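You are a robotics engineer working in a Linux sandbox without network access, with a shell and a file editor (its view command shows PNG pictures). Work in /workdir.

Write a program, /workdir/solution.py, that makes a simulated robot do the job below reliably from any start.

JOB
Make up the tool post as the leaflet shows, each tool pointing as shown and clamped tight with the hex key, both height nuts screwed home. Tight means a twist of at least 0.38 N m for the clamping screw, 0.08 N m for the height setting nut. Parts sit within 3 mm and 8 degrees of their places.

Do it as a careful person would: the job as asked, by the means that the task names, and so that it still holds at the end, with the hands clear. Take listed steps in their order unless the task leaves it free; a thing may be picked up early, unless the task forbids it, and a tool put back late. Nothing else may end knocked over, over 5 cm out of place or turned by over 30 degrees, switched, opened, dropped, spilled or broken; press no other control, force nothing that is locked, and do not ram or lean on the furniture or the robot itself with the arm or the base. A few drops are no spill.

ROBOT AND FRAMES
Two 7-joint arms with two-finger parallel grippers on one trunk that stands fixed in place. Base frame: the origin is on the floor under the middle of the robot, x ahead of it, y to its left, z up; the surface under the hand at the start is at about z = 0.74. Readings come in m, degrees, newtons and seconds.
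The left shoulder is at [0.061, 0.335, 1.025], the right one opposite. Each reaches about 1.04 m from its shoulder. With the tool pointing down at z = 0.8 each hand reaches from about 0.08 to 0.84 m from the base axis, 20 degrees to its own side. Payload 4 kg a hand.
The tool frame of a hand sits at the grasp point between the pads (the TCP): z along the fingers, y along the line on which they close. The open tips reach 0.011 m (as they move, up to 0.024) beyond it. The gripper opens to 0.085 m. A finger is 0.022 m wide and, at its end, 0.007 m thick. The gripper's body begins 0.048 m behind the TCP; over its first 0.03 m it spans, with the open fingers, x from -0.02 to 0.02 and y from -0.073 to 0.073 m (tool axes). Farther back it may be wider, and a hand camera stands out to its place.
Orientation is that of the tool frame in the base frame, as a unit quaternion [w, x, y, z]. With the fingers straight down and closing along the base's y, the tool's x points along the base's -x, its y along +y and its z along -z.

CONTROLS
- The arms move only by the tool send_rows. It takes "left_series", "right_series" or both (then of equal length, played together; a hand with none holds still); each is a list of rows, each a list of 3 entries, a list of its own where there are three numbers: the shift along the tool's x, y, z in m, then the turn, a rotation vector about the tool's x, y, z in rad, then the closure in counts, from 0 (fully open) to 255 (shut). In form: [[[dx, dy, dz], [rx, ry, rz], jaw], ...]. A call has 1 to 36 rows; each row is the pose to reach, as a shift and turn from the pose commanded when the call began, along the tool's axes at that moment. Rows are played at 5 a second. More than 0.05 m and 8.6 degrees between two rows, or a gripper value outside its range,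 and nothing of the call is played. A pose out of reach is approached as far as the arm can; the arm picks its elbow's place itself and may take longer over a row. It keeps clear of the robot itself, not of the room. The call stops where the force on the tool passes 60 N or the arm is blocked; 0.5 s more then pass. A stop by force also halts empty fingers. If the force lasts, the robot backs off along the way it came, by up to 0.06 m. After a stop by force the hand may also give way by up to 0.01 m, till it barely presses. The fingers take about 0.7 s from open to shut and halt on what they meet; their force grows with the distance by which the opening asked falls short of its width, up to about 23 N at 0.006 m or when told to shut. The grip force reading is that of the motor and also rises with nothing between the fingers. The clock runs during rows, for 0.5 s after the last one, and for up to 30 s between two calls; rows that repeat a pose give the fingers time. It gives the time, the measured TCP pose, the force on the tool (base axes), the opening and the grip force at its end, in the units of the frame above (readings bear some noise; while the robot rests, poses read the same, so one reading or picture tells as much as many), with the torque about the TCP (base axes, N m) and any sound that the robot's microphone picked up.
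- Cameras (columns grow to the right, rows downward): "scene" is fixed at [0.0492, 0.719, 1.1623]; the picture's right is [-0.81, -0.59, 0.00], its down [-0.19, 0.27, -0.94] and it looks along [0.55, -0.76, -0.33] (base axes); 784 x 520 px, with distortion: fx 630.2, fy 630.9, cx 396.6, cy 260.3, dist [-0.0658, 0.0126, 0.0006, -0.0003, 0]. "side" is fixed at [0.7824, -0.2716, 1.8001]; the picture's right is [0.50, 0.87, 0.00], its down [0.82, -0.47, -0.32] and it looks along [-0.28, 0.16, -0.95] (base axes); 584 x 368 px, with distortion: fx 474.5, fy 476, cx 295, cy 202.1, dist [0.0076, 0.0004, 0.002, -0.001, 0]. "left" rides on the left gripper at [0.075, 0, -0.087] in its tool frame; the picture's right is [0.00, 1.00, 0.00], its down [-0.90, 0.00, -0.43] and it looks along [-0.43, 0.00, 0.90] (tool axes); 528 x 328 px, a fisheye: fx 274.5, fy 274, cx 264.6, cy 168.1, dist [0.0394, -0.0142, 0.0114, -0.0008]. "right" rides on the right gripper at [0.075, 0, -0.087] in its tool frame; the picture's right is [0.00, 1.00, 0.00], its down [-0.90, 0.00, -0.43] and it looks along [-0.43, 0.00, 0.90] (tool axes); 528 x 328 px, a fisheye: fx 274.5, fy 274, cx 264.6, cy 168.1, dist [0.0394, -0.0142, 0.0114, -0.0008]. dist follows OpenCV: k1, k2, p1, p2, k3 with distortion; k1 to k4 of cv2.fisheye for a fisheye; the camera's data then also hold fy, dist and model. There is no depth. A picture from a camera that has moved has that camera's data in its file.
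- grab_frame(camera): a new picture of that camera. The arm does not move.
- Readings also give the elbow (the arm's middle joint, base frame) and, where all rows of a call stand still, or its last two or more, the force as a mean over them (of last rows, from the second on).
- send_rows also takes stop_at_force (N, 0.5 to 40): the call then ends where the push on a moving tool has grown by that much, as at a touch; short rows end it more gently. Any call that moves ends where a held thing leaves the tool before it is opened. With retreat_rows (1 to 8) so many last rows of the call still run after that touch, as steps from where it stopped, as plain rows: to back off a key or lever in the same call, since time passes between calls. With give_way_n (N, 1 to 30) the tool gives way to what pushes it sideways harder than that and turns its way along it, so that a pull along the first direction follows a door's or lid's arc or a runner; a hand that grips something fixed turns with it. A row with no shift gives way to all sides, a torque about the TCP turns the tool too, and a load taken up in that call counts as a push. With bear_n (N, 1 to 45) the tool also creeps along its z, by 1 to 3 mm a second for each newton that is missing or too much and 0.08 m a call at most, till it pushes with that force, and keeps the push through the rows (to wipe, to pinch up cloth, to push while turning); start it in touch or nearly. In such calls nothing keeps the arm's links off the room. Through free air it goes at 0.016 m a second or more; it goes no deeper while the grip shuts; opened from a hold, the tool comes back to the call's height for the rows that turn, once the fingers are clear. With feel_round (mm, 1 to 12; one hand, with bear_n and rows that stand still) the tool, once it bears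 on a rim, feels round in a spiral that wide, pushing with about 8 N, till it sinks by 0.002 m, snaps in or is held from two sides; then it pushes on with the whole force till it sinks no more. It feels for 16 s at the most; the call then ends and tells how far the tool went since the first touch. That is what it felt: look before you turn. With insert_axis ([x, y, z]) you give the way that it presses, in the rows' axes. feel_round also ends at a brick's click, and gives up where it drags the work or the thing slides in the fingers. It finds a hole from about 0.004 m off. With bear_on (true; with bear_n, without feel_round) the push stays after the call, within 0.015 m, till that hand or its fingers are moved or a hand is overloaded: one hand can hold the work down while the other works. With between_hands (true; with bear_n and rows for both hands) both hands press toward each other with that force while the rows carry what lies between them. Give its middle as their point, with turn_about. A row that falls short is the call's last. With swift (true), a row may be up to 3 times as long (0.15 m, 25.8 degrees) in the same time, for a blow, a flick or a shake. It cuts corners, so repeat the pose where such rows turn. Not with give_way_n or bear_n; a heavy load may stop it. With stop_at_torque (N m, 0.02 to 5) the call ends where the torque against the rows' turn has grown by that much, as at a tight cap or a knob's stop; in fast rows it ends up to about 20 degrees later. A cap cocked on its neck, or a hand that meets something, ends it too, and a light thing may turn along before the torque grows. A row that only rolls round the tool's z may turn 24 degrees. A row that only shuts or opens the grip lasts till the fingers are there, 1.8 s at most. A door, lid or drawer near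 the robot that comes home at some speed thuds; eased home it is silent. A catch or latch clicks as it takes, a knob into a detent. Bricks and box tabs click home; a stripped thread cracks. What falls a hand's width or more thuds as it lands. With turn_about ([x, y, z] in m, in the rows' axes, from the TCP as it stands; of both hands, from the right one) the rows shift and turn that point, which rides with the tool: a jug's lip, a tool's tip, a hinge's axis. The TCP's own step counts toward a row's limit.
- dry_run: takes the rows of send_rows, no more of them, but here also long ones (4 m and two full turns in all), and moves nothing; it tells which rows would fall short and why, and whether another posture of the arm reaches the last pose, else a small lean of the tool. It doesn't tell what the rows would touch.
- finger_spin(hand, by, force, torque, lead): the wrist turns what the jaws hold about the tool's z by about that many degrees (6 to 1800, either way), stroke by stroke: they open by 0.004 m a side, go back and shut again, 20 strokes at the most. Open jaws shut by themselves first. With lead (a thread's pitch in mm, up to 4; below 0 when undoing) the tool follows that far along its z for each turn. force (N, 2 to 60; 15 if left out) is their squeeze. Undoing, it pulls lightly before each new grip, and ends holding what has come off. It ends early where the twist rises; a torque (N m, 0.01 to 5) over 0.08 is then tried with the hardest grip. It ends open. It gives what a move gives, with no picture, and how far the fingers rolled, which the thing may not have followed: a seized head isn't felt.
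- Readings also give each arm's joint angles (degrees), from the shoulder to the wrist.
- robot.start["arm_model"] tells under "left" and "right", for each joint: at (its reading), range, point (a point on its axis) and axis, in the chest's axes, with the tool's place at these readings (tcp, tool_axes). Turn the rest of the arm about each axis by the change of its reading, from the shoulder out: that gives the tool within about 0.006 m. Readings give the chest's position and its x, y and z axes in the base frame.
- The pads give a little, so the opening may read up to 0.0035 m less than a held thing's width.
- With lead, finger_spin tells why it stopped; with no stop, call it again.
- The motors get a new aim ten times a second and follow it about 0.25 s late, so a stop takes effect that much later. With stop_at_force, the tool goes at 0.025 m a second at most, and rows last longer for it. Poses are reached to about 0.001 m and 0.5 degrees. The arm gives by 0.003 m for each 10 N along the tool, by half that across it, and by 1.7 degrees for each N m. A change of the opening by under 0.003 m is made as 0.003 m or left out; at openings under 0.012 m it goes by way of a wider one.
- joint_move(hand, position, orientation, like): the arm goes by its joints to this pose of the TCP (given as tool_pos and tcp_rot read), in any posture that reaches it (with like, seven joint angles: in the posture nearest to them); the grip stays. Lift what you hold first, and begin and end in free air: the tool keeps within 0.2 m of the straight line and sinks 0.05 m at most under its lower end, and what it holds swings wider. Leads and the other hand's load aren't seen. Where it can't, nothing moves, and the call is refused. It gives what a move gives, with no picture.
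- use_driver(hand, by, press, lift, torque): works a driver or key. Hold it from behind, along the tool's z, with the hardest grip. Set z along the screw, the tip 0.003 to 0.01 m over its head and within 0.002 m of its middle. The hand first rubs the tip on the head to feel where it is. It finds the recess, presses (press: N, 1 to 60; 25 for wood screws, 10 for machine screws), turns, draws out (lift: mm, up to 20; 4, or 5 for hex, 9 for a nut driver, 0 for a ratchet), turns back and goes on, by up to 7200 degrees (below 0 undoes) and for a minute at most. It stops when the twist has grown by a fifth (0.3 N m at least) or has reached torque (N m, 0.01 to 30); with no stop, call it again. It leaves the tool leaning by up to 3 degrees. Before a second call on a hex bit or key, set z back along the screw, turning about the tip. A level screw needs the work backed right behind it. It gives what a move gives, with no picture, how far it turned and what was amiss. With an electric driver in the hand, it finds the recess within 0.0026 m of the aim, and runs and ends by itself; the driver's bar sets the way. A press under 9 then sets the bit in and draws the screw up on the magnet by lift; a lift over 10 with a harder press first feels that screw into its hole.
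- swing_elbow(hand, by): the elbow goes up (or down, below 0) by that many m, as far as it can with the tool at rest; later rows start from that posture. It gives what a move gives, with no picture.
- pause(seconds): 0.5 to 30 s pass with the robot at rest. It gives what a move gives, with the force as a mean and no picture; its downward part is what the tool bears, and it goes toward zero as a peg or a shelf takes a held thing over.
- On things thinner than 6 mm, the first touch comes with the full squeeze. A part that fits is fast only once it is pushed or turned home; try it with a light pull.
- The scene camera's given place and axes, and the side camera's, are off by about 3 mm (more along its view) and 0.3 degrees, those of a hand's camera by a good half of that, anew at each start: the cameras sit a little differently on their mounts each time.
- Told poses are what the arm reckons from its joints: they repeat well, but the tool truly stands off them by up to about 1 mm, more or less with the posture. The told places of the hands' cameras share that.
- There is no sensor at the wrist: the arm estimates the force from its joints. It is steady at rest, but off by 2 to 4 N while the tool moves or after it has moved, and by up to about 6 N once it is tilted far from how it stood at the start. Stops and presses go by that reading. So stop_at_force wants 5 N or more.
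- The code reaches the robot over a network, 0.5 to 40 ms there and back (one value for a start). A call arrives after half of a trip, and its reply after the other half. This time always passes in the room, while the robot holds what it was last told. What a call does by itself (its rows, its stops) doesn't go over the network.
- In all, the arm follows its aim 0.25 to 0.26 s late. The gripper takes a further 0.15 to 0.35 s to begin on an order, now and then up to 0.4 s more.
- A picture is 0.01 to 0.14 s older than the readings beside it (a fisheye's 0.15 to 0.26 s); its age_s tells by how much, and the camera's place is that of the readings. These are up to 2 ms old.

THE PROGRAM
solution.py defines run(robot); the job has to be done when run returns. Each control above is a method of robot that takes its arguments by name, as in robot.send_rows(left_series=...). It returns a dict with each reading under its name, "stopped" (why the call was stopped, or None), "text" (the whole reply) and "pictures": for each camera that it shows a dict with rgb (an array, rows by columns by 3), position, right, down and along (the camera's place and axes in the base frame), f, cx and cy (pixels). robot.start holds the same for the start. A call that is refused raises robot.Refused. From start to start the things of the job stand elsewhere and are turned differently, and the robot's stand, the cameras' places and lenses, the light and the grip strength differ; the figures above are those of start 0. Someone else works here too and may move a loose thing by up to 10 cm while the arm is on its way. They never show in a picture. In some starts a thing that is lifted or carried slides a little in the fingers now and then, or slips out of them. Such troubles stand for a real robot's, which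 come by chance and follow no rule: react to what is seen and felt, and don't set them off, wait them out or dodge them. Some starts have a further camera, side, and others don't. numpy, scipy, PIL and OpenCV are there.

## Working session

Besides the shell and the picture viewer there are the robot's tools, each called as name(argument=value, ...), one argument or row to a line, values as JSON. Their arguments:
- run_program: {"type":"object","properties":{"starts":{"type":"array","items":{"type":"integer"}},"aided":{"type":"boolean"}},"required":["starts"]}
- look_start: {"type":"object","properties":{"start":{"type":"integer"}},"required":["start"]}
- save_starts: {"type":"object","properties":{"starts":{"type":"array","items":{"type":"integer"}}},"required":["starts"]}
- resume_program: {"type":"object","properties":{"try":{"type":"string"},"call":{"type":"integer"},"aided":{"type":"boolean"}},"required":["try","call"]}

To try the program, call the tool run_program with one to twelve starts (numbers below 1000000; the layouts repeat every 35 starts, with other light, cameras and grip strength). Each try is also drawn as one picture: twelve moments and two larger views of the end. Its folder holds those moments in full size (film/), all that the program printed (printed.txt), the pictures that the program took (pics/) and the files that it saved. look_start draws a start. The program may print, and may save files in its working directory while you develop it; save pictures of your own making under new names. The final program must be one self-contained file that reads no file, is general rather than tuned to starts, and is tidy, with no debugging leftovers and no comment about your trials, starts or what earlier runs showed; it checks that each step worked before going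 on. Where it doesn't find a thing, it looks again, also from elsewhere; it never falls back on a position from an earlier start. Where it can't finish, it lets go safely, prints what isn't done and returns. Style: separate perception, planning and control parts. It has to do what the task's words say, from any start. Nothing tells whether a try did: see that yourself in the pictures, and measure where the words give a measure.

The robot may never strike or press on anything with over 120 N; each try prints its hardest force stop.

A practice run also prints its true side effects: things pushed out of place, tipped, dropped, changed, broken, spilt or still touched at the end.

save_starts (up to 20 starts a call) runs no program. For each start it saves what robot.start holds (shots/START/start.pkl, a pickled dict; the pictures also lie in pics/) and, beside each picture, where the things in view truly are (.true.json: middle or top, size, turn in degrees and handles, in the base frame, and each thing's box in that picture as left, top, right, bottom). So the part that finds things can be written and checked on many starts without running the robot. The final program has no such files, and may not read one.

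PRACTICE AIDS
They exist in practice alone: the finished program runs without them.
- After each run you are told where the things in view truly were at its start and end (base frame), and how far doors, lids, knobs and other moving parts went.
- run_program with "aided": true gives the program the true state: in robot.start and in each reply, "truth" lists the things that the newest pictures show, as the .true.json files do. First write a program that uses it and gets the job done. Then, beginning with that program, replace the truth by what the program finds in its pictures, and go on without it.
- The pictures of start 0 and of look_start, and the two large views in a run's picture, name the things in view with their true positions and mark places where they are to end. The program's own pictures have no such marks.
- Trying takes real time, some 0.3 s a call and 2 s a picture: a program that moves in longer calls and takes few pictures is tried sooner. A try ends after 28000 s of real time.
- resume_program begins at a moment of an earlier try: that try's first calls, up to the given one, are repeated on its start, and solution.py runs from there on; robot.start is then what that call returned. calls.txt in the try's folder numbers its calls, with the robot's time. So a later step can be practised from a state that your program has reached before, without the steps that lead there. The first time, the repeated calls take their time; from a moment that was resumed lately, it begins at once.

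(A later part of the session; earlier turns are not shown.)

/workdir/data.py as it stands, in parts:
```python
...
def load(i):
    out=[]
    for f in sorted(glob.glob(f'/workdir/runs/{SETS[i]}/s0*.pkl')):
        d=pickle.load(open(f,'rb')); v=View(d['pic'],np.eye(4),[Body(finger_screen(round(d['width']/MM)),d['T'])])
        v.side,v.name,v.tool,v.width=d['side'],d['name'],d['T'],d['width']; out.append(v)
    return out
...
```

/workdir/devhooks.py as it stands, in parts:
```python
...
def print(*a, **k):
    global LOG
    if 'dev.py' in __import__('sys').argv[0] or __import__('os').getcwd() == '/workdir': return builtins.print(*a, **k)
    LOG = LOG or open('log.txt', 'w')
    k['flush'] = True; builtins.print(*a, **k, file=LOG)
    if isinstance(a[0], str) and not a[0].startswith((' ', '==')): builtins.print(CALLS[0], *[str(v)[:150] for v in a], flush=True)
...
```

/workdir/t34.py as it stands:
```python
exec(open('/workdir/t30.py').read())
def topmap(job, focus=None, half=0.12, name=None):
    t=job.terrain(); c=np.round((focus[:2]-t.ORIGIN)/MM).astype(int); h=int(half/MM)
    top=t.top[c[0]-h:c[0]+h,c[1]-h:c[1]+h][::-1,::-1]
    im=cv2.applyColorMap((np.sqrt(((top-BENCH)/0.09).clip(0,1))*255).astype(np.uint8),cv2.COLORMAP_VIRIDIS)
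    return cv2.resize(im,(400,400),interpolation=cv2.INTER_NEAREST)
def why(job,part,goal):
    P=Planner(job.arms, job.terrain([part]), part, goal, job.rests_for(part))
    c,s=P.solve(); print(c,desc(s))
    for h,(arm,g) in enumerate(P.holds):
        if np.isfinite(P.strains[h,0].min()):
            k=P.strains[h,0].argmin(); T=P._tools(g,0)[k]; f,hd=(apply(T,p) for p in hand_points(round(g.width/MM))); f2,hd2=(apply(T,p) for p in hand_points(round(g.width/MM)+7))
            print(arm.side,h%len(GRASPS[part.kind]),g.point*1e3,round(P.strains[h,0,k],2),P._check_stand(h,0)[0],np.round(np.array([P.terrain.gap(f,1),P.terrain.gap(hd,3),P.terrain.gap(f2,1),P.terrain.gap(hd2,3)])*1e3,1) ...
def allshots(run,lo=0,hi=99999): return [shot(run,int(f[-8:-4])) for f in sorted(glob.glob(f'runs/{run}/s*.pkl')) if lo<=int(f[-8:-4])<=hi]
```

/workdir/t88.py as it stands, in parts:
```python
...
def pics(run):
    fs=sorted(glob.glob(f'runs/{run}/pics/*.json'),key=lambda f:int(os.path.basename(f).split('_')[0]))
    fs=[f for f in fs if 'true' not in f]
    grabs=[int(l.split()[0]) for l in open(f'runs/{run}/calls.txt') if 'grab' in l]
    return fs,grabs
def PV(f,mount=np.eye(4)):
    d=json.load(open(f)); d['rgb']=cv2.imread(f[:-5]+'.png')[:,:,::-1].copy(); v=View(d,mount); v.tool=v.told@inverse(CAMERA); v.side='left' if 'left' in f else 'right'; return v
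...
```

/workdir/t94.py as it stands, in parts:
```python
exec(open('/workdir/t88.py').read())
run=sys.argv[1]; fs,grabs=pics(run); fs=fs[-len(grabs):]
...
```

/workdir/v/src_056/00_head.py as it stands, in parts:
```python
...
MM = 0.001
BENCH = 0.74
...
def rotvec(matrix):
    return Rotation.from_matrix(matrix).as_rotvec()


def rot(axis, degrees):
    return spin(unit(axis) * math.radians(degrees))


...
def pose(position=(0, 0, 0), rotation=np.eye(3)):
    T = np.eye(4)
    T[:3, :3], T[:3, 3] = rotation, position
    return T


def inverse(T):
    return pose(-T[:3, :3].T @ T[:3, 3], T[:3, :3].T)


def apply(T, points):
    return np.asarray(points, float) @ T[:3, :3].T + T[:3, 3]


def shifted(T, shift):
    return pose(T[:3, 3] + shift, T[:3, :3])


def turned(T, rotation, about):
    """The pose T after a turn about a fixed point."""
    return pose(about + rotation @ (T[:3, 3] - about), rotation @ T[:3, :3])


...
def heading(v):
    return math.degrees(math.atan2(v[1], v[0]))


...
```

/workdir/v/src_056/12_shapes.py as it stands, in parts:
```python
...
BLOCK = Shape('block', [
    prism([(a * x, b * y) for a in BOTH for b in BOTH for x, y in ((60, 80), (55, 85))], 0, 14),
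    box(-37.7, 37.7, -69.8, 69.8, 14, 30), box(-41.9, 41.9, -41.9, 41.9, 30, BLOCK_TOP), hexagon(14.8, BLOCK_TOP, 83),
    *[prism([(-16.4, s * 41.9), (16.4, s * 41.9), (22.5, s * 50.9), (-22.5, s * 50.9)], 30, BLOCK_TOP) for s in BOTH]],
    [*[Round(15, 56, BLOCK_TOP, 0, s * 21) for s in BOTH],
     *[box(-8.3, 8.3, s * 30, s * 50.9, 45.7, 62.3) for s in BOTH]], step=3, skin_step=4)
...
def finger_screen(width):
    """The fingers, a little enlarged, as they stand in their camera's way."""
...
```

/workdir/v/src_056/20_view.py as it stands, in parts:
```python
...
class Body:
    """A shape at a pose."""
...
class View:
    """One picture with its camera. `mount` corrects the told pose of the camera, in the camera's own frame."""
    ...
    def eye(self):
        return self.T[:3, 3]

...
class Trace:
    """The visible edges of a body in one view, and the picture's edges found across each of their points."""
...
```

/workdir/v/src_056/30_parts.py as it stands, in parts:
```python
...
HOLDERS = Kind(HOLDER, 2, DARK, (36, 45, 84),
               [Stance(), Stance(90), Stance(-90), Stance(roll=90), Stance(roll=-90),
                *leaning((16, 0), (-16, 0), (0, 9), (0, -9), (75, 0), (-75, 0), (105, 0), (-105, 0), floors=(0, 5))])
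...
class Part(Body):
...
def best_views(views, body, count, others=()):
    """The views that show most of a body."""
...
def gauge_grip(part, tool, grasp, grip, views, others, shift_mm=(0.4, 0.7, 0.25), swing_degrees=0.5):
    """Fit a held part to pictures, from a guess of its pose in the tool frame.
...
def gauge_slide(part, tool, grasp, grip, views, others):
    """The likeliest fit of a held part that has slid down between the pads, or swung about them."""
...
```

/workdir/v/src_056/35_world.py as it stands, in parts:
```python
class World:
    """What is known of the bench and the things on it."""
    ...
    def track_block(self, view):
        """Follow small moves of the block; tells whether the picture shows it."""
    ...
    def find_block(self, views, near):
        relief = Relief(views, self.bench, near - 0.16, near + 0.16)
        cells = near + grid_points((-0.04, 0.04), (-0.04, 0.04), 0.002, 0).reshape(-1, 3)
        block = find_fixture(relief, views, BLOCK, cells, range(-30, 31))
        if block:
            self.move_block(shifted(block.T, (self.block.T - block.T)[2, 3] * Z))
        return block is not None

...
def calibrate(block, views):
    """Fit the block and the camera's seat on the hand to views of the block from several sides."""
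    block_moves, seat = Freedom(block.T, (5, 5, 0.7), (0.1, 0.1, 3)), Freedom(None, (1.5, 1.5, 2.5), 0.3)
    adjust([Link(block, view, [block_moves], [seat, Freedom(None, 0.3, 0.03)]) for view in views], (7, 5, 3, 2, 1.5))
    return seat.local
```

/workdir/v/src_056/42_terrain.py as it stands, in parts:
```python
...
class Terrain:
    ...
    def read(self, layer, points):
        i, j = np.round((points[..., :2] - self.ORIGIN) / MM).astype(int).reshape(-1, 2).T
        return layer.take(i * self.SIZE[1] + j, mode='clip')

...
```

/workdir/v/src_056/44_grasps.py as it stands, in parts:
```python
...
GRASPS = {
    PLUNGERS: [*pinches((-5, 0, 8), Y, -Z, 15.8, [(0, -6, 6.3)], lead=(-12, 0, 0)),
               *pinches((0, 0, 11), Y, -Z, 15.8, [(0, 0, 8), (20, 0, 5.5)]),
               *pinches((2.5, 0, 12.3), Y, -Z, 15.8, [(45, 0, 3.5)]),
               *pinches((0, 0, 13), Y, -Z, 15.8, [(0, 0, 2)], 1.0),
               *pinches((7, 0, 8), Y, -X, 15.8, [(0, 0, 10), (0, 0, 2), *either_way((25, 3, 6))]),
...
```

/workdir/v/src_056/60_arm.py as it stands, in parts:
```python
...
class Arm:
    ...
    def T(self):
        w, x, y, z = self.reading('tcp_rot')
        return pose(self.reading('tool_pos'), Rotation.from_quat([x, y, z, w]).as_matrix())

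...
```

View /workdir/v/a.png

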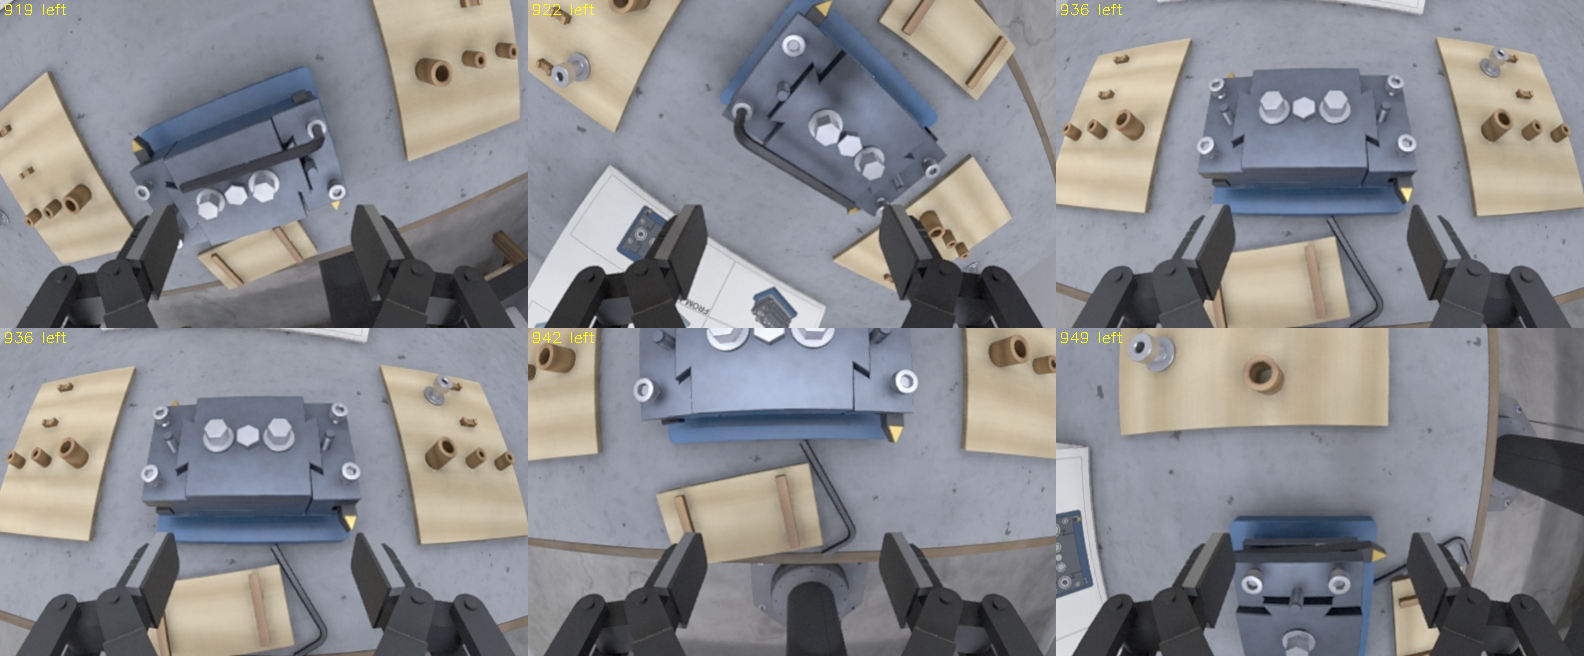

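```bash
cd /workdir; cat src/44_grasps.py; sed -n 1,178p src/60_arm.py; python3 t88.py 056_start105 211 215 219 232 249 268
```

```text
class Grasp:
    """A way to hold a part: the tool's pose in the part's frame, the opening, and how poor a hold it is.

    The point of the part lies `aside` from the middle of the pads and `depth` behind their tips. A grasp that can bring
    the part to its place has a `lead`: the shift from that place at which the fingers must let go. In a `hanging` grasp
    the part swings unless it is upright.
    """

    def __init__(self, point, closing, approach, width, aside, depth, cost, lead, hanging=False):
        R = frame(approach, closing)
        self.point, self.width, self.cost, self.hanging = np.array(point) * MM, width * MM, cost, hanging
        self.T = pose(self.point - MM * (aside * R[:, 0] + (tip_reach(width) - depth) * R[:, 2]), R)
        self.shallow = depth < 3.5 and lead is None
        self.lead = None if lead is None else pose(np.array(lead) * MM)


def pinches(point, closing, approach, width, pads, cost=0.0, lead=None, hanging=False):
    """Grasps at one point, with the hand either way round. Each of the pads is (pitch, aside, depth)."""
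    return [Grasp(point, sign * closing, rot(closing, pitch) @ approach, width, sign * aside, depth,
                  cost + (pitch / 70) ** 2 + 0.4 * max(0.0, 5.5 - depth), lead, hanging)
            for pitch, aside, depth in pads for sign in BOTH]


def either_way(*pads):
    return [(sign * pitch, sign * aside, depth) for pitch, aside, depth in pads for sign in BOTH]


GRASPS = {
    PLUNGERS: [*pinches((-5, 0, 8), Y, -Z, 15.8, [(0, -6, 6.3)], lead=(-12, 0, 0)),
               *pinches((0, 0, 11), Y, -Z, 15.8, [(0, 0, 8), (20, 0, 5.5)]),
               *pinches((2.5, 0, 12.3), Y, -Z, 15.8, [(45, 0, 3.5)]),
               *pinches((0, 0, 13), Y, -Z, 15.8, [(0, 0, 2)], 1.0),
               *pinches((7, 0, 8), Y, -X, 15.8, [(0, 0, 10), (0, 0, 2), *either_way((25, 3, 6))]),
               *pinches((0, 0, 11), X, -Z, 19.8, [(0, 0, 8), (25, 0, 5)])],
    SPINDLES: [*pinches((0, 0, 41), Y, -Z, 13.9, [(0, 0, 6), (20, -3, 6)], lead=(0, 0, 2)),
               *pinches((0, 0, 38.5), Y, -Z, 13.9, [(67, -6.5, 5), (82, -6, 8)], lead=(0, 0, 4)),
               *pinches((0, 0, 30), Y, -Z, 21.4, [(37, 4, 6), (52, 4, 6)], 2.0, lead=(0, 0, 4)),
               *pinches((0, 0, 14), Y, Z, 13.9, [(0, 0, 6), (-60, -4, 3.8), (-98, 0, 6)], 1.0),
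               *pinches((0, 0, 22), rot(Y, -8) @ Z, rot(Y, -8) @ -X, 44, [(0, 0, 7), (0, 5, 7), (0, -5, 7)], 1.5)],
    HOLDERS: [*[grasp for yaw, cost in ((0, 0.0), (45, 0.7), (90, 0.7), (135, 0.7)) for grasp in pinches(
                  (STUD_X, 0, 49), level(yaw), -Z, 7.3, [(0, 0, 6.5), *either_way((18, 0, 6))], cost, (0, 0, 8), True)],
              *[grasp for s in BOTH for grasp in (
                  *pinches((0, s * 27, 26), X, -Z, 35, [(0, 0, 14), (-s * 45, 0, 12)], 2.0),
                  *pinches((0, s * 30, 19), X, -s * Y, 35, [(0, 0, 14)], 2.0),
                  *pinches((7, s * 27, 19), Z, -X, 37.5, [(0, 0, 12), (s * 45, 0, 12)], 2.0),
                  *pinches((-7, s * 27, 19), Z, X, 37.5, [(0, 0, 12), (-s * 45, 0, 12)], 2.0))]],
    TOOLS: [*[grasp for x, lead in ((29, 25), (-34, -36)) for z, depth in ((7, 5.5), (9, 4.5))
              for grasp in pinches((x, 0, z), Y, -Z, 11.8, [(0, 0, depth)], lead=(lead, 0, 1.3))],
            *[grasp for roll in (0, 90, 180, 270) for x in (-42, -3, 38) for grasp in pinches(
                np.array([x, 0, 6]) + rot(X, roll) @ Z, rot(X, roll) @ Y, rot(X, roll) @ -Z, 11.9,
                [(0, 0, 5.5), *either_way((25, 7, 4.2))], abs(x) / 60)]],
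    SCREWS: [*pinches((0, 0, 26), Y, -Z, 13, [(0, 0, 5), (25, -7, 3.5)], lead=(0, 0, 0)),
             *pinches((0, 0, 24), Y, -Z, 13, [(37, 7, 3.9), (52, 6, 3.6), (67, 3, 3.7), (82, -1, 5.5)], lead=(0, 0, 1)),
             *pinches((0, 0, 8), Y, Z, 7.5, [(0, 0, 5), (-50, -8, 2.5), (-98, -2, 3.2)], 1.0),
             *pinches((0, 0, 14), rot(Y, -8) @ Z, rot(Y, -8) @ -X, 28.3, [(0, 0, 4.2)], 1.5),
             *pinches((0, 0, 14), rot(Y, -8) @ Z, rot(Y, -8) @ -X, 28.3, either_way((0, 9, 4)), 2.5)],
    NUTS: [*pinches((0, 0, 26), Y, -Z, 21.8, [(0, 0, 7)], lead=(0, 0, 0)),
           *pinches((0, 0, 25), Y, -Z, 21.8, [(20, 2, 6), (38, 4, 7), (53, 4, 7), (68, 3, 7), (98, 0, 8)]),
           *pinches((0, 0, 2), Y, Z, 29.5, [(0, 0, 8), (-40, -3, 7)], 1.0),
           *pinches((0, 0, 15.5), Z, -X, 31, [(0, 0, 8)], 1.5)],
    KEYS: [Grasp((0, 0, 91.7), -Y, X, 6, 0, 15, 0.0, (0, 0, 0)),
           *[grasp for s in BOTH for z, cost in ((32, 0.0), (18, 0.7), (46, 0.7)) for grasp in pinches(
               (0, 0, z), X, s * Y, 6.9, [(0, 0, 6), (0, 0, 2), *either_way((25, 3, 5))], cost)]]}

# The ways in which a part may be put down between two grasps.
RESTS = {PLUNGERS: [np.eye(3), rot(Y, -90)], SPINDLES: [np.eye(3), rot(Y, -82)],
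         HOLDERS: [np.eye(3), rot(X, 90), rot(X, -90), rot(Y, 90), rot(Y, -90)],
         TOOLS: [np.eye(3)], SCREWS: [rot(Y, -82)], NUTS: [np.eye(3), rot(Y, -98)]}

# The free room that each needs about its middle for that.
FOOTPRINTS = {PLUNGERS: 0.025, SPINDLES: 0.032, TOOLS: 0.058, SCREWS: 0.03, HOLDERS: 0.052, NUTS: 0.03, KEYS: 0.06}


# ======================================================================================================
# Control
# ======================================================================================================

SHUT = 255


class Trouble(Exception):
    """A step did not go as planned; it may be tried again after a new look."""


class Missing(Trouble):
    """A part is not where it was last seen, or has left the fingers."""

    def __init__(self, part):
        super().__init__(f'a {part.kind.name} is not where it should be')
        self.part = part


def jaw_for(width):
    return int(np.clip(round((0.0853 - width) / 0.000335), 0, SHUT))


class Arm:
    """One arm with its gripper and camera. Every move starts from the measured pose."""

    def __init__(self, robot, side, readings):
        self.robot, self.side, self.readings = robot, side, readings
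        self.sign = 1 if side == 'left' else -1
        self.reach = Reach(robot.start['arm_model'][side], np.array(robot.start['chest position']))
        self.stand = pose([0.42, self.sign * 0.52, 1.05], rot(Z, self.sign * 130) @ DOWN)    # out of the other's way
        self.mount = np.eye(4)
        self.jaw = jaw_for(self.width)
        self.held = None          # the part in the fingers
        self.grasp = None         # the way it is held
        self.grip = None          # its pose in the tool frame
        self.first_grip = None    # that pose as the fingers shut, or after the last slide
        self.idle = self.force    # the force that the arm seemed to feel at its last halt in free air

    def reading(self, name):
        return self.readings[f'{self.side}_{name}']

    @property
    def T(self):
        w, x, y, z = self.reading('tcp_rot')
        return pose(self.reading('tool_pos'), Rotation.from_quat([x, y, z, w]).as_matrix())

    @property
    def width(self):
        return self.reading('width')

    @property
    def force(self):
        return np.array(self.reading('force'))

    @property
    def roll(self):
        return self.reach.roll_sign * self.reading('joint angles')[6]

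    def distance(self, T):
        return np.linalg.norm((self.T - T)[:3, 3])

    def carrying(self, T):
        """The pose of the tool that puts the held part at T."""
        return T @ inverse(self.grip)

    def call(self, control, **arguments):
        try:
            reply = getattr(self.robot, control)(**arguments)
        except self.robot.Refused as refusal:
            raise Trouble(f'{control} was refused: {refusal}') from None
        self.readings.update(reply)
        if self.held:
            self.held.T = self.T @ self.grip
            if self.width < 0.4 * self.grasp.width or 'left the tool' in (reply['stopped'] or ''):
                part = self.held
                self.release()
                raise Missing(part)
        return reply

    def send(self, rows, **options):
        return self.call('send_rows', **{f'{self.side}_series': rows}, **options)['stopped']

    def rows(self, poses):
        back = inverse(self.T)
        return [[(back @ T)[:3, 3].tolist(), rotvec((back @ T)[:3, :3]).tolist(), self.jaw] for T in poses]

    def play(self, poses, **options):
        """Run through the poses; tells why the arm was stopped, if it was."""
        for first in range(0, len(poses), 36):
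            if first and self.distance(poses[first - 1]) > 0.004:
                return 'the arm fell short'
            stopped = self.send(self.rows(poses[first:first + 36]), **options)
            if stopped:
                return stopped
        return None

    def glide(self, goal, step=0.045, turn=7.5, rest=0, **options):
        return self.play(self.reach.line(self.T, goal, self.roll, step, turn)[0] + [goal] * rest, **options)

    def move(self, shift, step=0.01, **options):
        return self.glide(shifted(self.T, shift), step, **options)

    def push(self, goal, force, step=0.004):
        """Move on to a pose until something firm resists; gives the distance that is left."""
        left = np.inf
        for _ in range(4):
            stopped = self.glide(goal, step, 2, stop_at_force=force)
            before, left = left, self.distance(goal)
            if not stopped and left < 0.0015 or left > before - MM:
                break
        return left

    def bear(self, poses, force, way=-Z, **options):
        """Run through the poses while pressing that way, and the harder if the arm overrates its own push."""
        self.play(poses, bear_n=force + float(np.clip(-self.idle @ way - 1, 0, 5)), **options)

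    def travel(self, goal, terrain, width=None):
        """Go to a pose by a free way and come to rest there; once up, the fingers take the given opening."""
        if self.reading('joint angles')[5] < 0:
            self.untangle()
        route = plan_route(self, goal, terrain, width)
        if route is None:
            raise Trouble('there is no free way for the hand')
        for stop in route:
            if (np.abs(stop - self.T).max() > 0.002 or stop is goal) and self.glide(stop, rest=2 * (stop is goal)):
                raise Trouble('the hand met something on its way')
            if width is not None:
                self.jaw = jaw_for(width)
        if width is not None and abs(self.width - width) > 0.002:
            self.set_jaw(self.jaw)
        if self.distance(goal) > 0.004 or np.abs(self.T - goal)[:3, :3].max() > 0.04:
            self.untangle()
            raise Trouble('the hand did not get to its place')
        self.idle = self.force

    def untangle(self):
        """Raise the hand while the wrist rolls back from its end; then go aside by the joints, in the usual posture."""
        for _ in range(5):
            if self.T[2, 3] < BENCH + 0.24:
                rise, roll = np.array([-0.004, 0, 0.015]), -7 * np.sign(self.roll)
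                self.play([shifted(self.T, k * rise) @ pose(rotation=rot(Z, k * roll)) for k in range(1, 5)])
        x, y, z, w = Rotation.from_matrix(self.stand[:3, :3]).as_quat().tolist()
        self.call('joint_move', hand=self.side, position=self.stand[:3, 3].tolist(), orientation=[w, x, y, z],
                  like=[-20, 20, 0, 90, 0, 70, 0])

    def set_jaw(self, jaw):
        self.jaw = jaw
        self.send([[[0, 0, 0], [0, 0, 0], jaw]])

    def take(self, part, grasp):
        """Shut the fingers on a part; tells whether they have met something of its width."""
        self.set_jaw(SHUT)
        if -0.0035 < self.width - grasp.width < 0.0028:
            self.held, self.grasp = part, grasp
            self.grip = self.first_grip = inverse(self.T) @ part.T
        return self.held is part

    def release(self, slack=SLACK):
        self.held = None
        self.set_jaw(jaw_for(self.width + slack))

    def twirl(self, degrees, **options):
        """Turn what is between the fingers, stroke by stroke; tells why that stopped, if it did."""
        self.held = None
        stopped = self.call('finger_spin', hand=self.side, by=degrees, **options)['stopped']
        self.jaw = jaw_for(self.width)
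        return stopped

    def view(self, picture):
        view = View(picture, self.mount, [Body(finger_screen(round(self.width / MM)), self.T)])
        view.arm, view.tool = self, self.T
        return view

    def look(self):
        return self.view(self.robot.grab_frame(camera=self.side)['pictures'][self.side])
150 146 ['runs/056_start105/pics/000_left.json', 'runs/056_start105/pics/000_scene.json', 'runs/056_start105/pics/000_side.json', 'runs/056_start105/pics/000_right.json', 'runs/056_start105/pics/009_left.json', 'runs/056_start105/pics/013_left.json']
211 runs/056_start105/pics/244_left.json [0.52 0.35 0.84]
215 runs/056_start105/pics/248_left.json [0.52 0.35 0.86]
219 runs/056_start105/pics/253_left.json [0.65 0.04 0.89]
232 runs/056_start105/pics/267_left.json [0.65 0.04 0.89]
253 runs/056_start105/pics/290_left.json [ 0.47 -0.2   0.84]
268 runs/056_start105/pics/306_left.json [ 0.65 -0.08  0.89]
```

View /workdir/v/a.png

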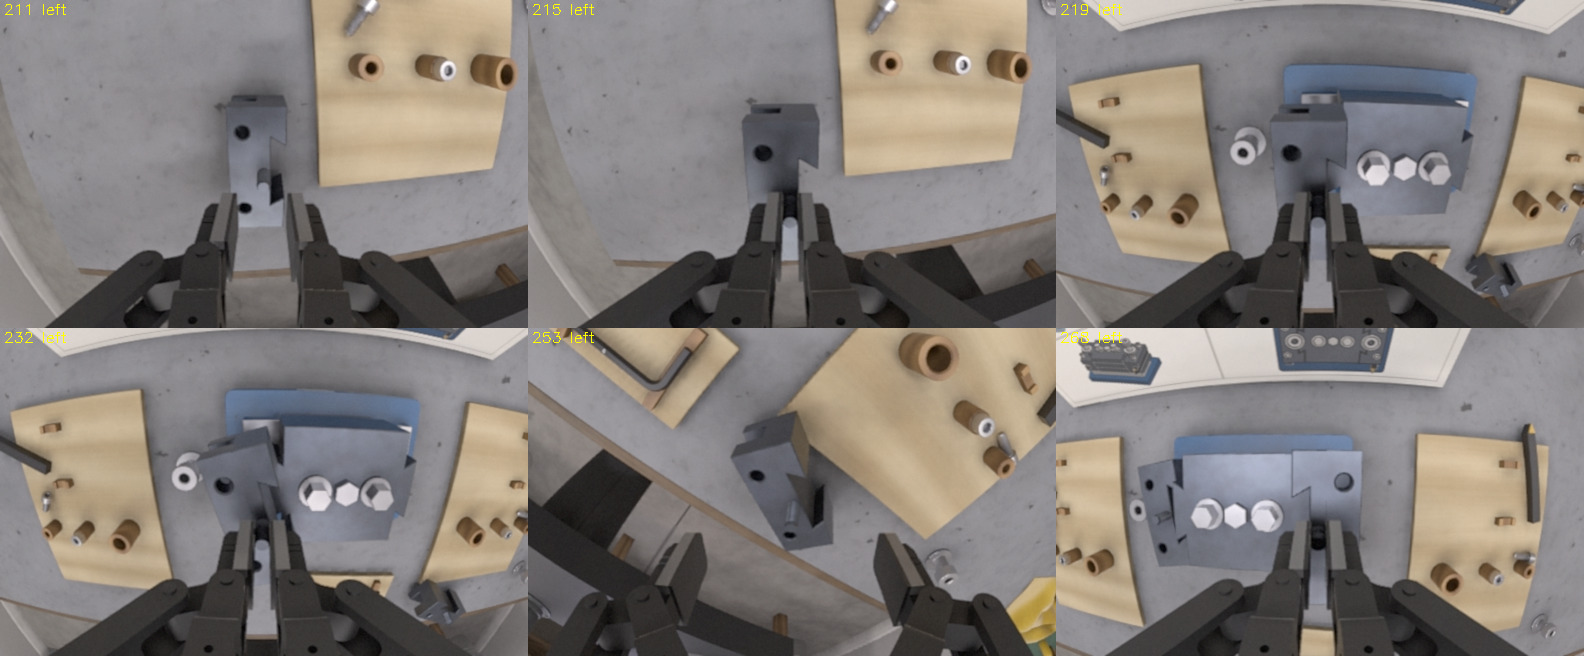

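```bash
cd /workdir; cat > t95.py <<'E'
exec(open('/workdir/t88.py').read())
run='056_start105'; fs,grabs=pics(run); fs=fs[-len(grabs):]
def V(n):
    v=PV(fs[grabs.index(n)]); return v
ims=[]
for n in (215,219,232,268):
    v=V(n); v.screens=[Body(finger_screen(7),v.tool)] if hasattr(v,'screens') else None
    d=json.load(open(fs[grabs.index(n)])); d['rgb']=v.rgb
    t=v.tool; v=View(d,np.eye(4),[Body(finger_screen(7),t)]); v.tool=t
    part=Part(HOLDERS,np.eye(4))
    res=[]
    for gi,g in enumerate(GRASPS[HOLDERS][:6]):
        f=gauge_grip(part,t,g,inverse(g.T),[v],[]); res.append((round(f.match,2),gi))
    print(n,res)
    g=GRASPS[HOLDERS][0 if n!=268 else 1]
    for g in GRASPS[HOLDERS][:2]:
      grip=inverse(g.T); t0=time.time()
      s=gauge_slide(part,t,g,grip,[v],[]); ch=inverse(t)@s.T@g.T
      print('  slide',round(s.match,2),np.round(np.degrees(rotvec(ch[:3,:3])),1),np.round((apply(inverse(t)@s.T,g.point)-apply(grip,g.point))/MM,1),round(time.time()-t0,2))
      best=[]
      for drop in (0,3,6):
       for pitch in range(-40,41,8):
        for yaw in range(-30,31,10):
          G=shifted(turned(grip@turned(np.eye(4),rot(Z,yaw),g.point),rot(Y,pitch),apply(grip,g.point)),drop*MM*Z)
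          f=gauge_grip(part,t,g,G,[v],[],(1.5,0.7,1.2),2); best.append((f.match,drop,pitch,yaw,f))
      best.sort(key=lambda b:-b[0])
      for b in best[:3]:
        ch=inverse(t)@b[4].T@g.T
        print('    ',round(b[0],2),b[1:4],np.round(np.degrees(rotvec(ch[:3,:3])),1),np.round((apply(inverse(t)@b[4].T,g.point)-apply(grip,g.point))/MM,1))
E
sed -i 's/^exec(open(.\/workdir\/t88.py.).read())/&\nimport time/' t95.py; time python3 t95.py; sed -n 205,252p runs/056_start105/calls.txt | tr '\n' ';'
```

```text
215 [(np.float64(0.29), 0), (np.float64(0.69), 1), (np.float64(0.23), 2), (np.float64(0.37), 3), (np.float64(0.15), 4), (np.float64(0.48), 5)]
  slide 0.31 [-0.1  0.1 -0.1] [-0.7 -1.5  3.5] 0.42
     0.31 (6, 0, 0) [-0.2  0.2 -0.1] [-1.7 -1.5  4.9]
     0.31 (0, -16, 0) [ -0.2 -16.3   0.7] [ 1.1 -1.3 -0.2]
     0.3 (3, 0, 0) [-0.3  0.4 -0.1] [-0.6 -1.6  2.7]
  slide 0.68 [ 0.3 -0.2  0.3] [ 0.5 -1.7  1.5] 0.34
     0.68 (0, 0, 0) [ 0.3 -0.3  0.3] [ 1.  -1.6  0.5]
     0.68 (3, 0, 0) [ 0.3 -0.3  0.3] [-0.2 -1.7  2.6]
     0.68 (6, 0, 0) [ 0.3 -0.3  0.3] [-1.4 -1.8  4.8]
219 [(np.float64(0.23), 0), (np.float64(0.6), 1), (np.float64(0.29), 2), (np.float64(0.33), 3), (np.float64(0.19), 4), (np.float64(0.49), 5)]
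  slide 0.34 [  0.3 -15.6  -0. ] [ 0.1 -1.4  6.6] 0.29
     0.38 (3, -16, 0) [  0.3 -15.6   0.1] [-0.2 -1.2  2. ]
     0.29 (6, -16, 0) [  0.3 -17.2  -0.1] [ 0.7 -1.5  6.6]
     0.28 (6, 8, 0) [-0.1 10.9  0.2] [-1.  -1.5  5.1]
  slide 0.6 [0.3 0.3 0.6] [ 0.4 -1.6  1.4] 0.32
     0.6 (0, 0, 0) [0.3 0.3 0.5] [ 0.9 -1.6  0.6]
     0.6 (3, 0, 0) [0.3 0.3 0.6] [-0.3 -1.6  2.7]
     0.6 (6, 0, 0) [0.4 0.3 0.6] [-1.5 -1.7  4.8]
232 [(np.float64(0.16), 0), (np.float64(0.18), 1), (np.float64(0.18), 2), (np.float64(0.18), 3), (np.float64(0.18), 4), (np.float64(0.24), 5)]
  slide 0.21 [0.2 1.2 0.2] [ 0.1 -1.5  5.6] 0.3
     0.29 (3, -8, 10) [  1.3 -14.  -11.1] [ 1.5 -1.4  3.4]
     0.29 (0, -8, 10) [  1.3 -14.  -11. ] [ 2.7 -1.4  1.2]
     0.28 (6, 0, 10) [  0.3   1.2 -12.2] [-0.4 -1.4  5.8]
  slide 0.23 [0.2 7.2 0.4] [ 0.4 -1.9  6.4] 0.44
     0.62 (3, 0, 20) [ -1.2   1.1 -15.4] [ 1.3 -1.7  3.8]
     0.62 (6, 0, 20) [ -1.2   1.1 -15.5] [ 0.  -1.7  5.9]
     0.61 (3, 8, 20) [ -1.3   1.2 -15.5] [ 1.2 -1.7  3.7]
268 [(np.float64(0.53), 0), (np.float64(0.3), 1), (np.float64(0.67), 2), (np.float64(0.22), 3), (np.float64(0.25), 4), (np.float64(0.24), 5)]
  slide 0.73 [  0.4 -15.9   0.1] [-1.5 -1.3  5.9] 0.43
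     0.73 (6, -24, 0) [ -0.3 -21.1   0.3] [ 0.1 -0.8  5.7]
     0.72 (3, -16, 0) [ -0.3 -17.9   0.3] [ 0.8 -1.   3.7]
     0.72 (0, -16, 0) [ -0.3 -17.8   0.4] [ 2.1 -1.1  1.8]
  slide 0.38 [  0.2 -15.9   0.1] [-0.4  1.2  4.3] 0.43
     0.4 (0, -16, 0) [ -0.3 -15.9   0.5] [ 1.  -1.   0.4]
     0.34 (0, -8, 0) [ -0.2 -13.5   0.8] [ 0.5 -1.  -0.1]
     0.32 (6, -24, 0) [ -0.1 -22.2  -0.1] [1.1 0.9 6.6]
205 342.0 s grab_frame;206 344.7 s send_rows;207 345.8 s send_rows;208 345.8 s grab_frame;209 348.5 s send_rows;210 349.6 s send_rows;211 349.6 s grab_frame;212 351.8 s send_rows;213 353.1 s send_rows;214 355.8 s send_rows;215 355.8 s grab_frame;216 357.4 s send_rows;217 360.3 s send_rows;218 362.1 s send_rows;219 362.1 s grab_frame;220 364.4 s send_rows;221 365.8 s send_rows;222 372.1 s send_rows;223 373.3 s send_rows;224 374.6 s send_rows;225 391.7 s send_rows;226 392.9 s send_rows;227 394.1 s send_rows;228 395.3 s send_rows;229 396.5 s send_rows;230 397.4 s send_rows;231 398.5 s send_rows;232 398.5 s grab_frame;233 400.7 s send_rows;234 401.9 s send_rows;235 412.5 s send_rows;236 415.0 s send_rows;237 416.2 s send_rows;238 419.5 s send_rows;239 420.4 s send_rows;240 421.4 s send_rows;241 422.1 s send_rows;242 423.6 s send_rows;243 424.9 s send_rows;244 425.9 s send_rows;245 427.1 s send_rows;246 428.4 s send_rows;247 430.3 s send_rows;248 431.2 s send_rows;249 432.2 s send_rows;250 434.0 s send_rows;251 435.9 s send_rows;252 437.1 s send_rows;
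real	0m30.942s
user	0m31.021s
sys	0m0.096s
```

```bash
cd /workdir; cat t30.py | head -60; cat src/20_view.py | sed -n 1,110p
```

```text
exec(open('/workdir/dev.py').read())
true_things=truth
exec(open('/workdir/devhooks.py').read())
def shot(run,n):
    d=pickle.load(open(f'/workdir/runs/{run}/s%04d.pkl'%n,'rb')); v=View(d['pic'],d['mount'],[Body(finger_screen(round(d['width']/MM)),d['T'])]); v.tool=d['T']; v.side=d['side']; return v


# ======================================================================================================
# Perception
# ======================================================================================================

class Body:
    """A shape at a pose."""

    def __init__(self, shape, T):
        self.shape, self.T = shape, T
        self.match, self.evidence = 0.0, 0.0    # how well the pictures agreed with it when it was last fitted

    @property
    def middle(self):
        return apply(self.T, self.shape.middle)

    def depth(self, points):
        return self.shape.depth(apply(inverse(self.T), points))

    def hides(self, points, eye):
        back = inverse(self.T)
        return self.shape.hides(apply(back, points), apply(back, eye))


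class View:
    """One picture with its camera. `mount` corrects the told pose of the camera, in the camera's own frame."""

    def __init__(self, picture, mount=np.eye(4), screens=()):
        self.rgb = np.asarray(picture['rgb'])
        self.size = np.array(self.rgb.shape[1::-1])
        self.told = pose(picture['position'], frame(picture['along'], picture['down']))
        self.T = self.told @ mount
        self.focal = np.array([picture['f'], picture.get('fy', picture['f'])], float)
        self.centre = np.array([picture['cx'], picture['cy']], float)
        self.dist = np.array(picture.get('dist', np.zeros(5)), float)
        self.fisheye = picture.get('model') == 'fisheye'
        self.screens = list(screens)
        self.arm, self.tool = None, None                         # for a hand's camera: the arm, and its tool's pose
        self.fresh = np.ones(self.rgb.shape[:2], np.uint8)       # 0 where an edge belongs to something known
        self.smooth = cv2.GaussianBlur(self.rgb.astype(np.float32), (0, 0), 0.7)
        grain = np.linalg.norm(np.diff(self.smooth, axis=1), axis=2) / np.sqrt(self.smooth[:, 1:].mean(2) + 20)
        self.faint = max(2.0 * float(np.median(grain)), 0.2)     # the contrast at which an edge counts half

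    @property
    def eye(self):
        return self.T[:3, 3]

    def project(self, points):
        c = (np.asarray(points, float) - self.eye) @ self.T[:3, :3]
        k = self.dist
        if self.fisheye:
            r = np.hypot(c[..., 0], c[..., 1]) + 1e-12
            t = np.minimum(np.arctan2(r, c[..., 2]), 1.5)
            t2 = t * t
            xy = c[..., :2] * (t * (1 + t2 * (k[0] + t2 * (k[1] + t2 * (k[2] + t2 * k[3])))) / r)[..., None]
        else:
            depth = np.maximum(c[..., 2], 1e-3)
            x, y = np.clip(c[..., 0] / depth, -1.3, 1.3), np.clip(c[..., 1] / depth, -1.3, 1.3)
            r2 = x * x + y * y
            g = 1 + r2 * (k[0] + r2 * (k[1] + r2 * k[4]))
            xy = np.stack([x * g + 2 * k[2] * x * y + k[3] * (r2 + 2 * x * x),
                           y * g + k[2] * (r2 + 2 * y * y) + 2 * k[3] * x * y], -1)
        return xy * self.focal + self.centre

    def linearise(self, points):
        """Pixels of the points, and their change with a move of the points (... x 2 x 3)."""
        pixels = self.project(points)
        moved = self.project(np.asarray(points)[..., None, :] + 1e-5 * np.eye(3))
        return pixels, np.swapaxes(moved - pixels[..., None, :], -1, -2) / 1e-5

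    def contains(self, pixels, margin=4):
        return ((pixels > margin) & (pixels < self.size - 1 - margin)).all(-1)

    def tint(self):
        """Brightness and warmth of each pixel, as logarithms, with the grey bench at zero."""
        logs = np.log(self.smooth + 5)
        tint = np.dstack([logs.mean(2), logs[..., 0] - logs[..., 2]])
        upper = tint[:int(0.65 * len(tint)):3, ::3].reshape(-1, 2)
        upper = upper[upper[:, 0] > np.median(upper[:, 0]) - 0.6]
        return tint - np.median(upper[abs(upper[:, 1] - np.percentile(upper[:, 1], 30)) < 0.12], 0).astype(np.float32)

    def warm_spots(self):
        """By how much small spots are warmer than what lies round them."""
        return cv2.dilate(cv2.morphologyEx(self.tint[..., 1], cv2.MORPH_TOPHAT, np.ones((17, 17))), np.ones((2, 2)))

    def sample(self, image, pixels):
        p = np.asarray(pixels, np.float32)
        return cv2.remap(image, p[..., 0], p[..., 1], cv2.INTER_LINEAR, borderMode=cv2.BORDER_REPLICATE)

    def discount(self, bodies, areas=(), tops=()):
        """Mark known bodies and areas, given by their corners, as telling nothing new.

        Of flat slabs, and of the shapes whose `tops` are to be searched, only the edges are marked. The bars of the
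        key's rest stay unmarked until the key is known, as it may lie on them.
        """
        self.fresh[:] = 1
        rims = [(corners, True) for corners in areas]
        for body in bodies:
            if body.shape in tops:
                for pixel in Trace(body, self, 1).pixels.round().astype(int).tolist():
                    cv2.circle(self.fresh, pixel, 3, 0, -1)
                continue
            slab = body.shape in SLABS
            if slab:
                corners = apply(body.T, body.shape.solids[0].corners)
                rims += [(corners[face], False) for face in ([0, 2, 6, 4], [1, 3, 7, 5])]
            bearing = body.shape is REST and not any(other.shape is KEY for other in bodies)
```

```bash
cd /workdir; cat > t96.py <<'E'
exec(open('/workdir/t88.py').read())
run='056_start105'; fs,grabs=pics(run); fs=fs[-len(grabs):]
def V(n,mount=np.eye(4),w=80):
    f=fs[grabs.index(n)]; v=PV(f); t=v.tool; d=json.load(open(f)); d['rgb']=v.rgb
    u=View(d,mount,[Body(finger_screen(w),t)]); u.tool=t; u.side=v.side; return u
vs=[V(n) for n in grabs[:24]]
print([(n,v.side) for n,v in zip(grabs,vs)])
W=World(BENCH); mid=np.array([0.655,-0.025,BENCH]); 
v=V(219); print(v.tool[:3,3]*1e3)
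mid=np.array([v.tool[0,3],v.tool[1,3]-0.056,BENCH]); W.block=Body(BLOCK,pose(mid))
L=[v for v in vs if v.side=='left']
print(W.find_block(L[:8],mid),W.block.T[:3,3])
m=calibrate(W.block,L[8:12]+best_views(L[:8],W.block,2)); print(m[:3,3]*1e3,np.degrees(rotvec(m[:3,:3])),W.block.T[:3,3]*1e3,heading(W.block.T[:3,0]))
ims=[]
for n,gi in ((215,1),(219,1),(232,1),(268,2)):
    v=V(n,m,7); g=GRASPS[HOLDERS][gi]; part=Part(HOLDERS,v.tool@inverse(g.T)); W.parts=[part]
    f=gauge_grip(part,v.tool,g,inverse(g.T),[v],[]); part.T=f.T
    B0=W.block.T
    if n>215: print('track',W.track_block(v),(W.block.T-B0)[:3,3]*1e3,heading(W.block.T[:3,0]),W.block.match)
    Lc=inverse(W.block.T)@f.T
    print(n,round(f.match,2),Lc[:3,3]*1e3,heading(Lc[:3,0]),(apply(inverse(v.tool)@f.T,g.point)-apply(inverse(g.T),g.point))/MM)
    im=(255*(v.rgb[:,:,::-1]/255.)**0.7).astype(np.uint8).copy(); S=4
    im=cv2.resize(im,None,fx=S,fy=S,interpolation=cv2.INTER_CUBIC)
    for b,c in ((W.block,(0,255,255)),(f,(0,255,0))):
        for p in Trace(b,v,1,[f] if b is not f else []).pixels: cv2.circle(im,tuple(((p+0.5)*S).astype(int)),1,c,-1)
    ims.append(im[60*S:240*S,180*S:380*S])
cv2.imwrite('v/a.png',np.vstack([np.hstack(ims[:2]),np.hstack(ims[2:])]))
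E
time python3 t96.py
```

```text
[(7, 'left'), (10, 'left'), (13, 'left'), (16, 'left'), (19, 'left'), (22, 'left'), (25, 'left'), (28, 'left'), (31, 'left'), (34, 'left'), (37, 'left'), (40, 'left'), (45, 'right'), (48, 'right'), (51, 'right'), (54, 'right'), (57, 'right'), (60, 'right'), (63, 'right'), (66, 'right'), (69, 'right'), (72, 'right'), (75, 'right'), (78, 'right')]
[653.97  35.74 890.78]
True [ 0.65 -0.02  0.74]
[ 0.77  0.66 -0.6 ] [0.02 0.23 0.13] [654.46 -20.6  739.27] -0.26245846559411656
215 0.7 [-134.03  374.36   52.37] 84.2323493263905 [ 0.51 -0.27  0.12]
track True [-0.62 -0.67 -0.  ] -0.4537633127622075 0.666931076909904
219 0.61 [ 0.74 60.82 84.57] 90.05711066510918 [ 0.37 -0.18  0.1 ]
track True [1.21 0.79 0.  ] -0.3592451557597158 0.6330278264823886
232 0.2 [-2.21 59.3  84.64] 91.23284430314656 [-0.02 -0.22  0.  ]
track True [-0.3   0.41 -0.  ] -0.4554449776661653 0.638543651061792
268 0.69 [  0.85 -59.75  84.45] -88.7225841443868 [ 1.   -0.05  0.44]
real	0m4.710s
user	0m4.981s
sys	0m0.248s
```

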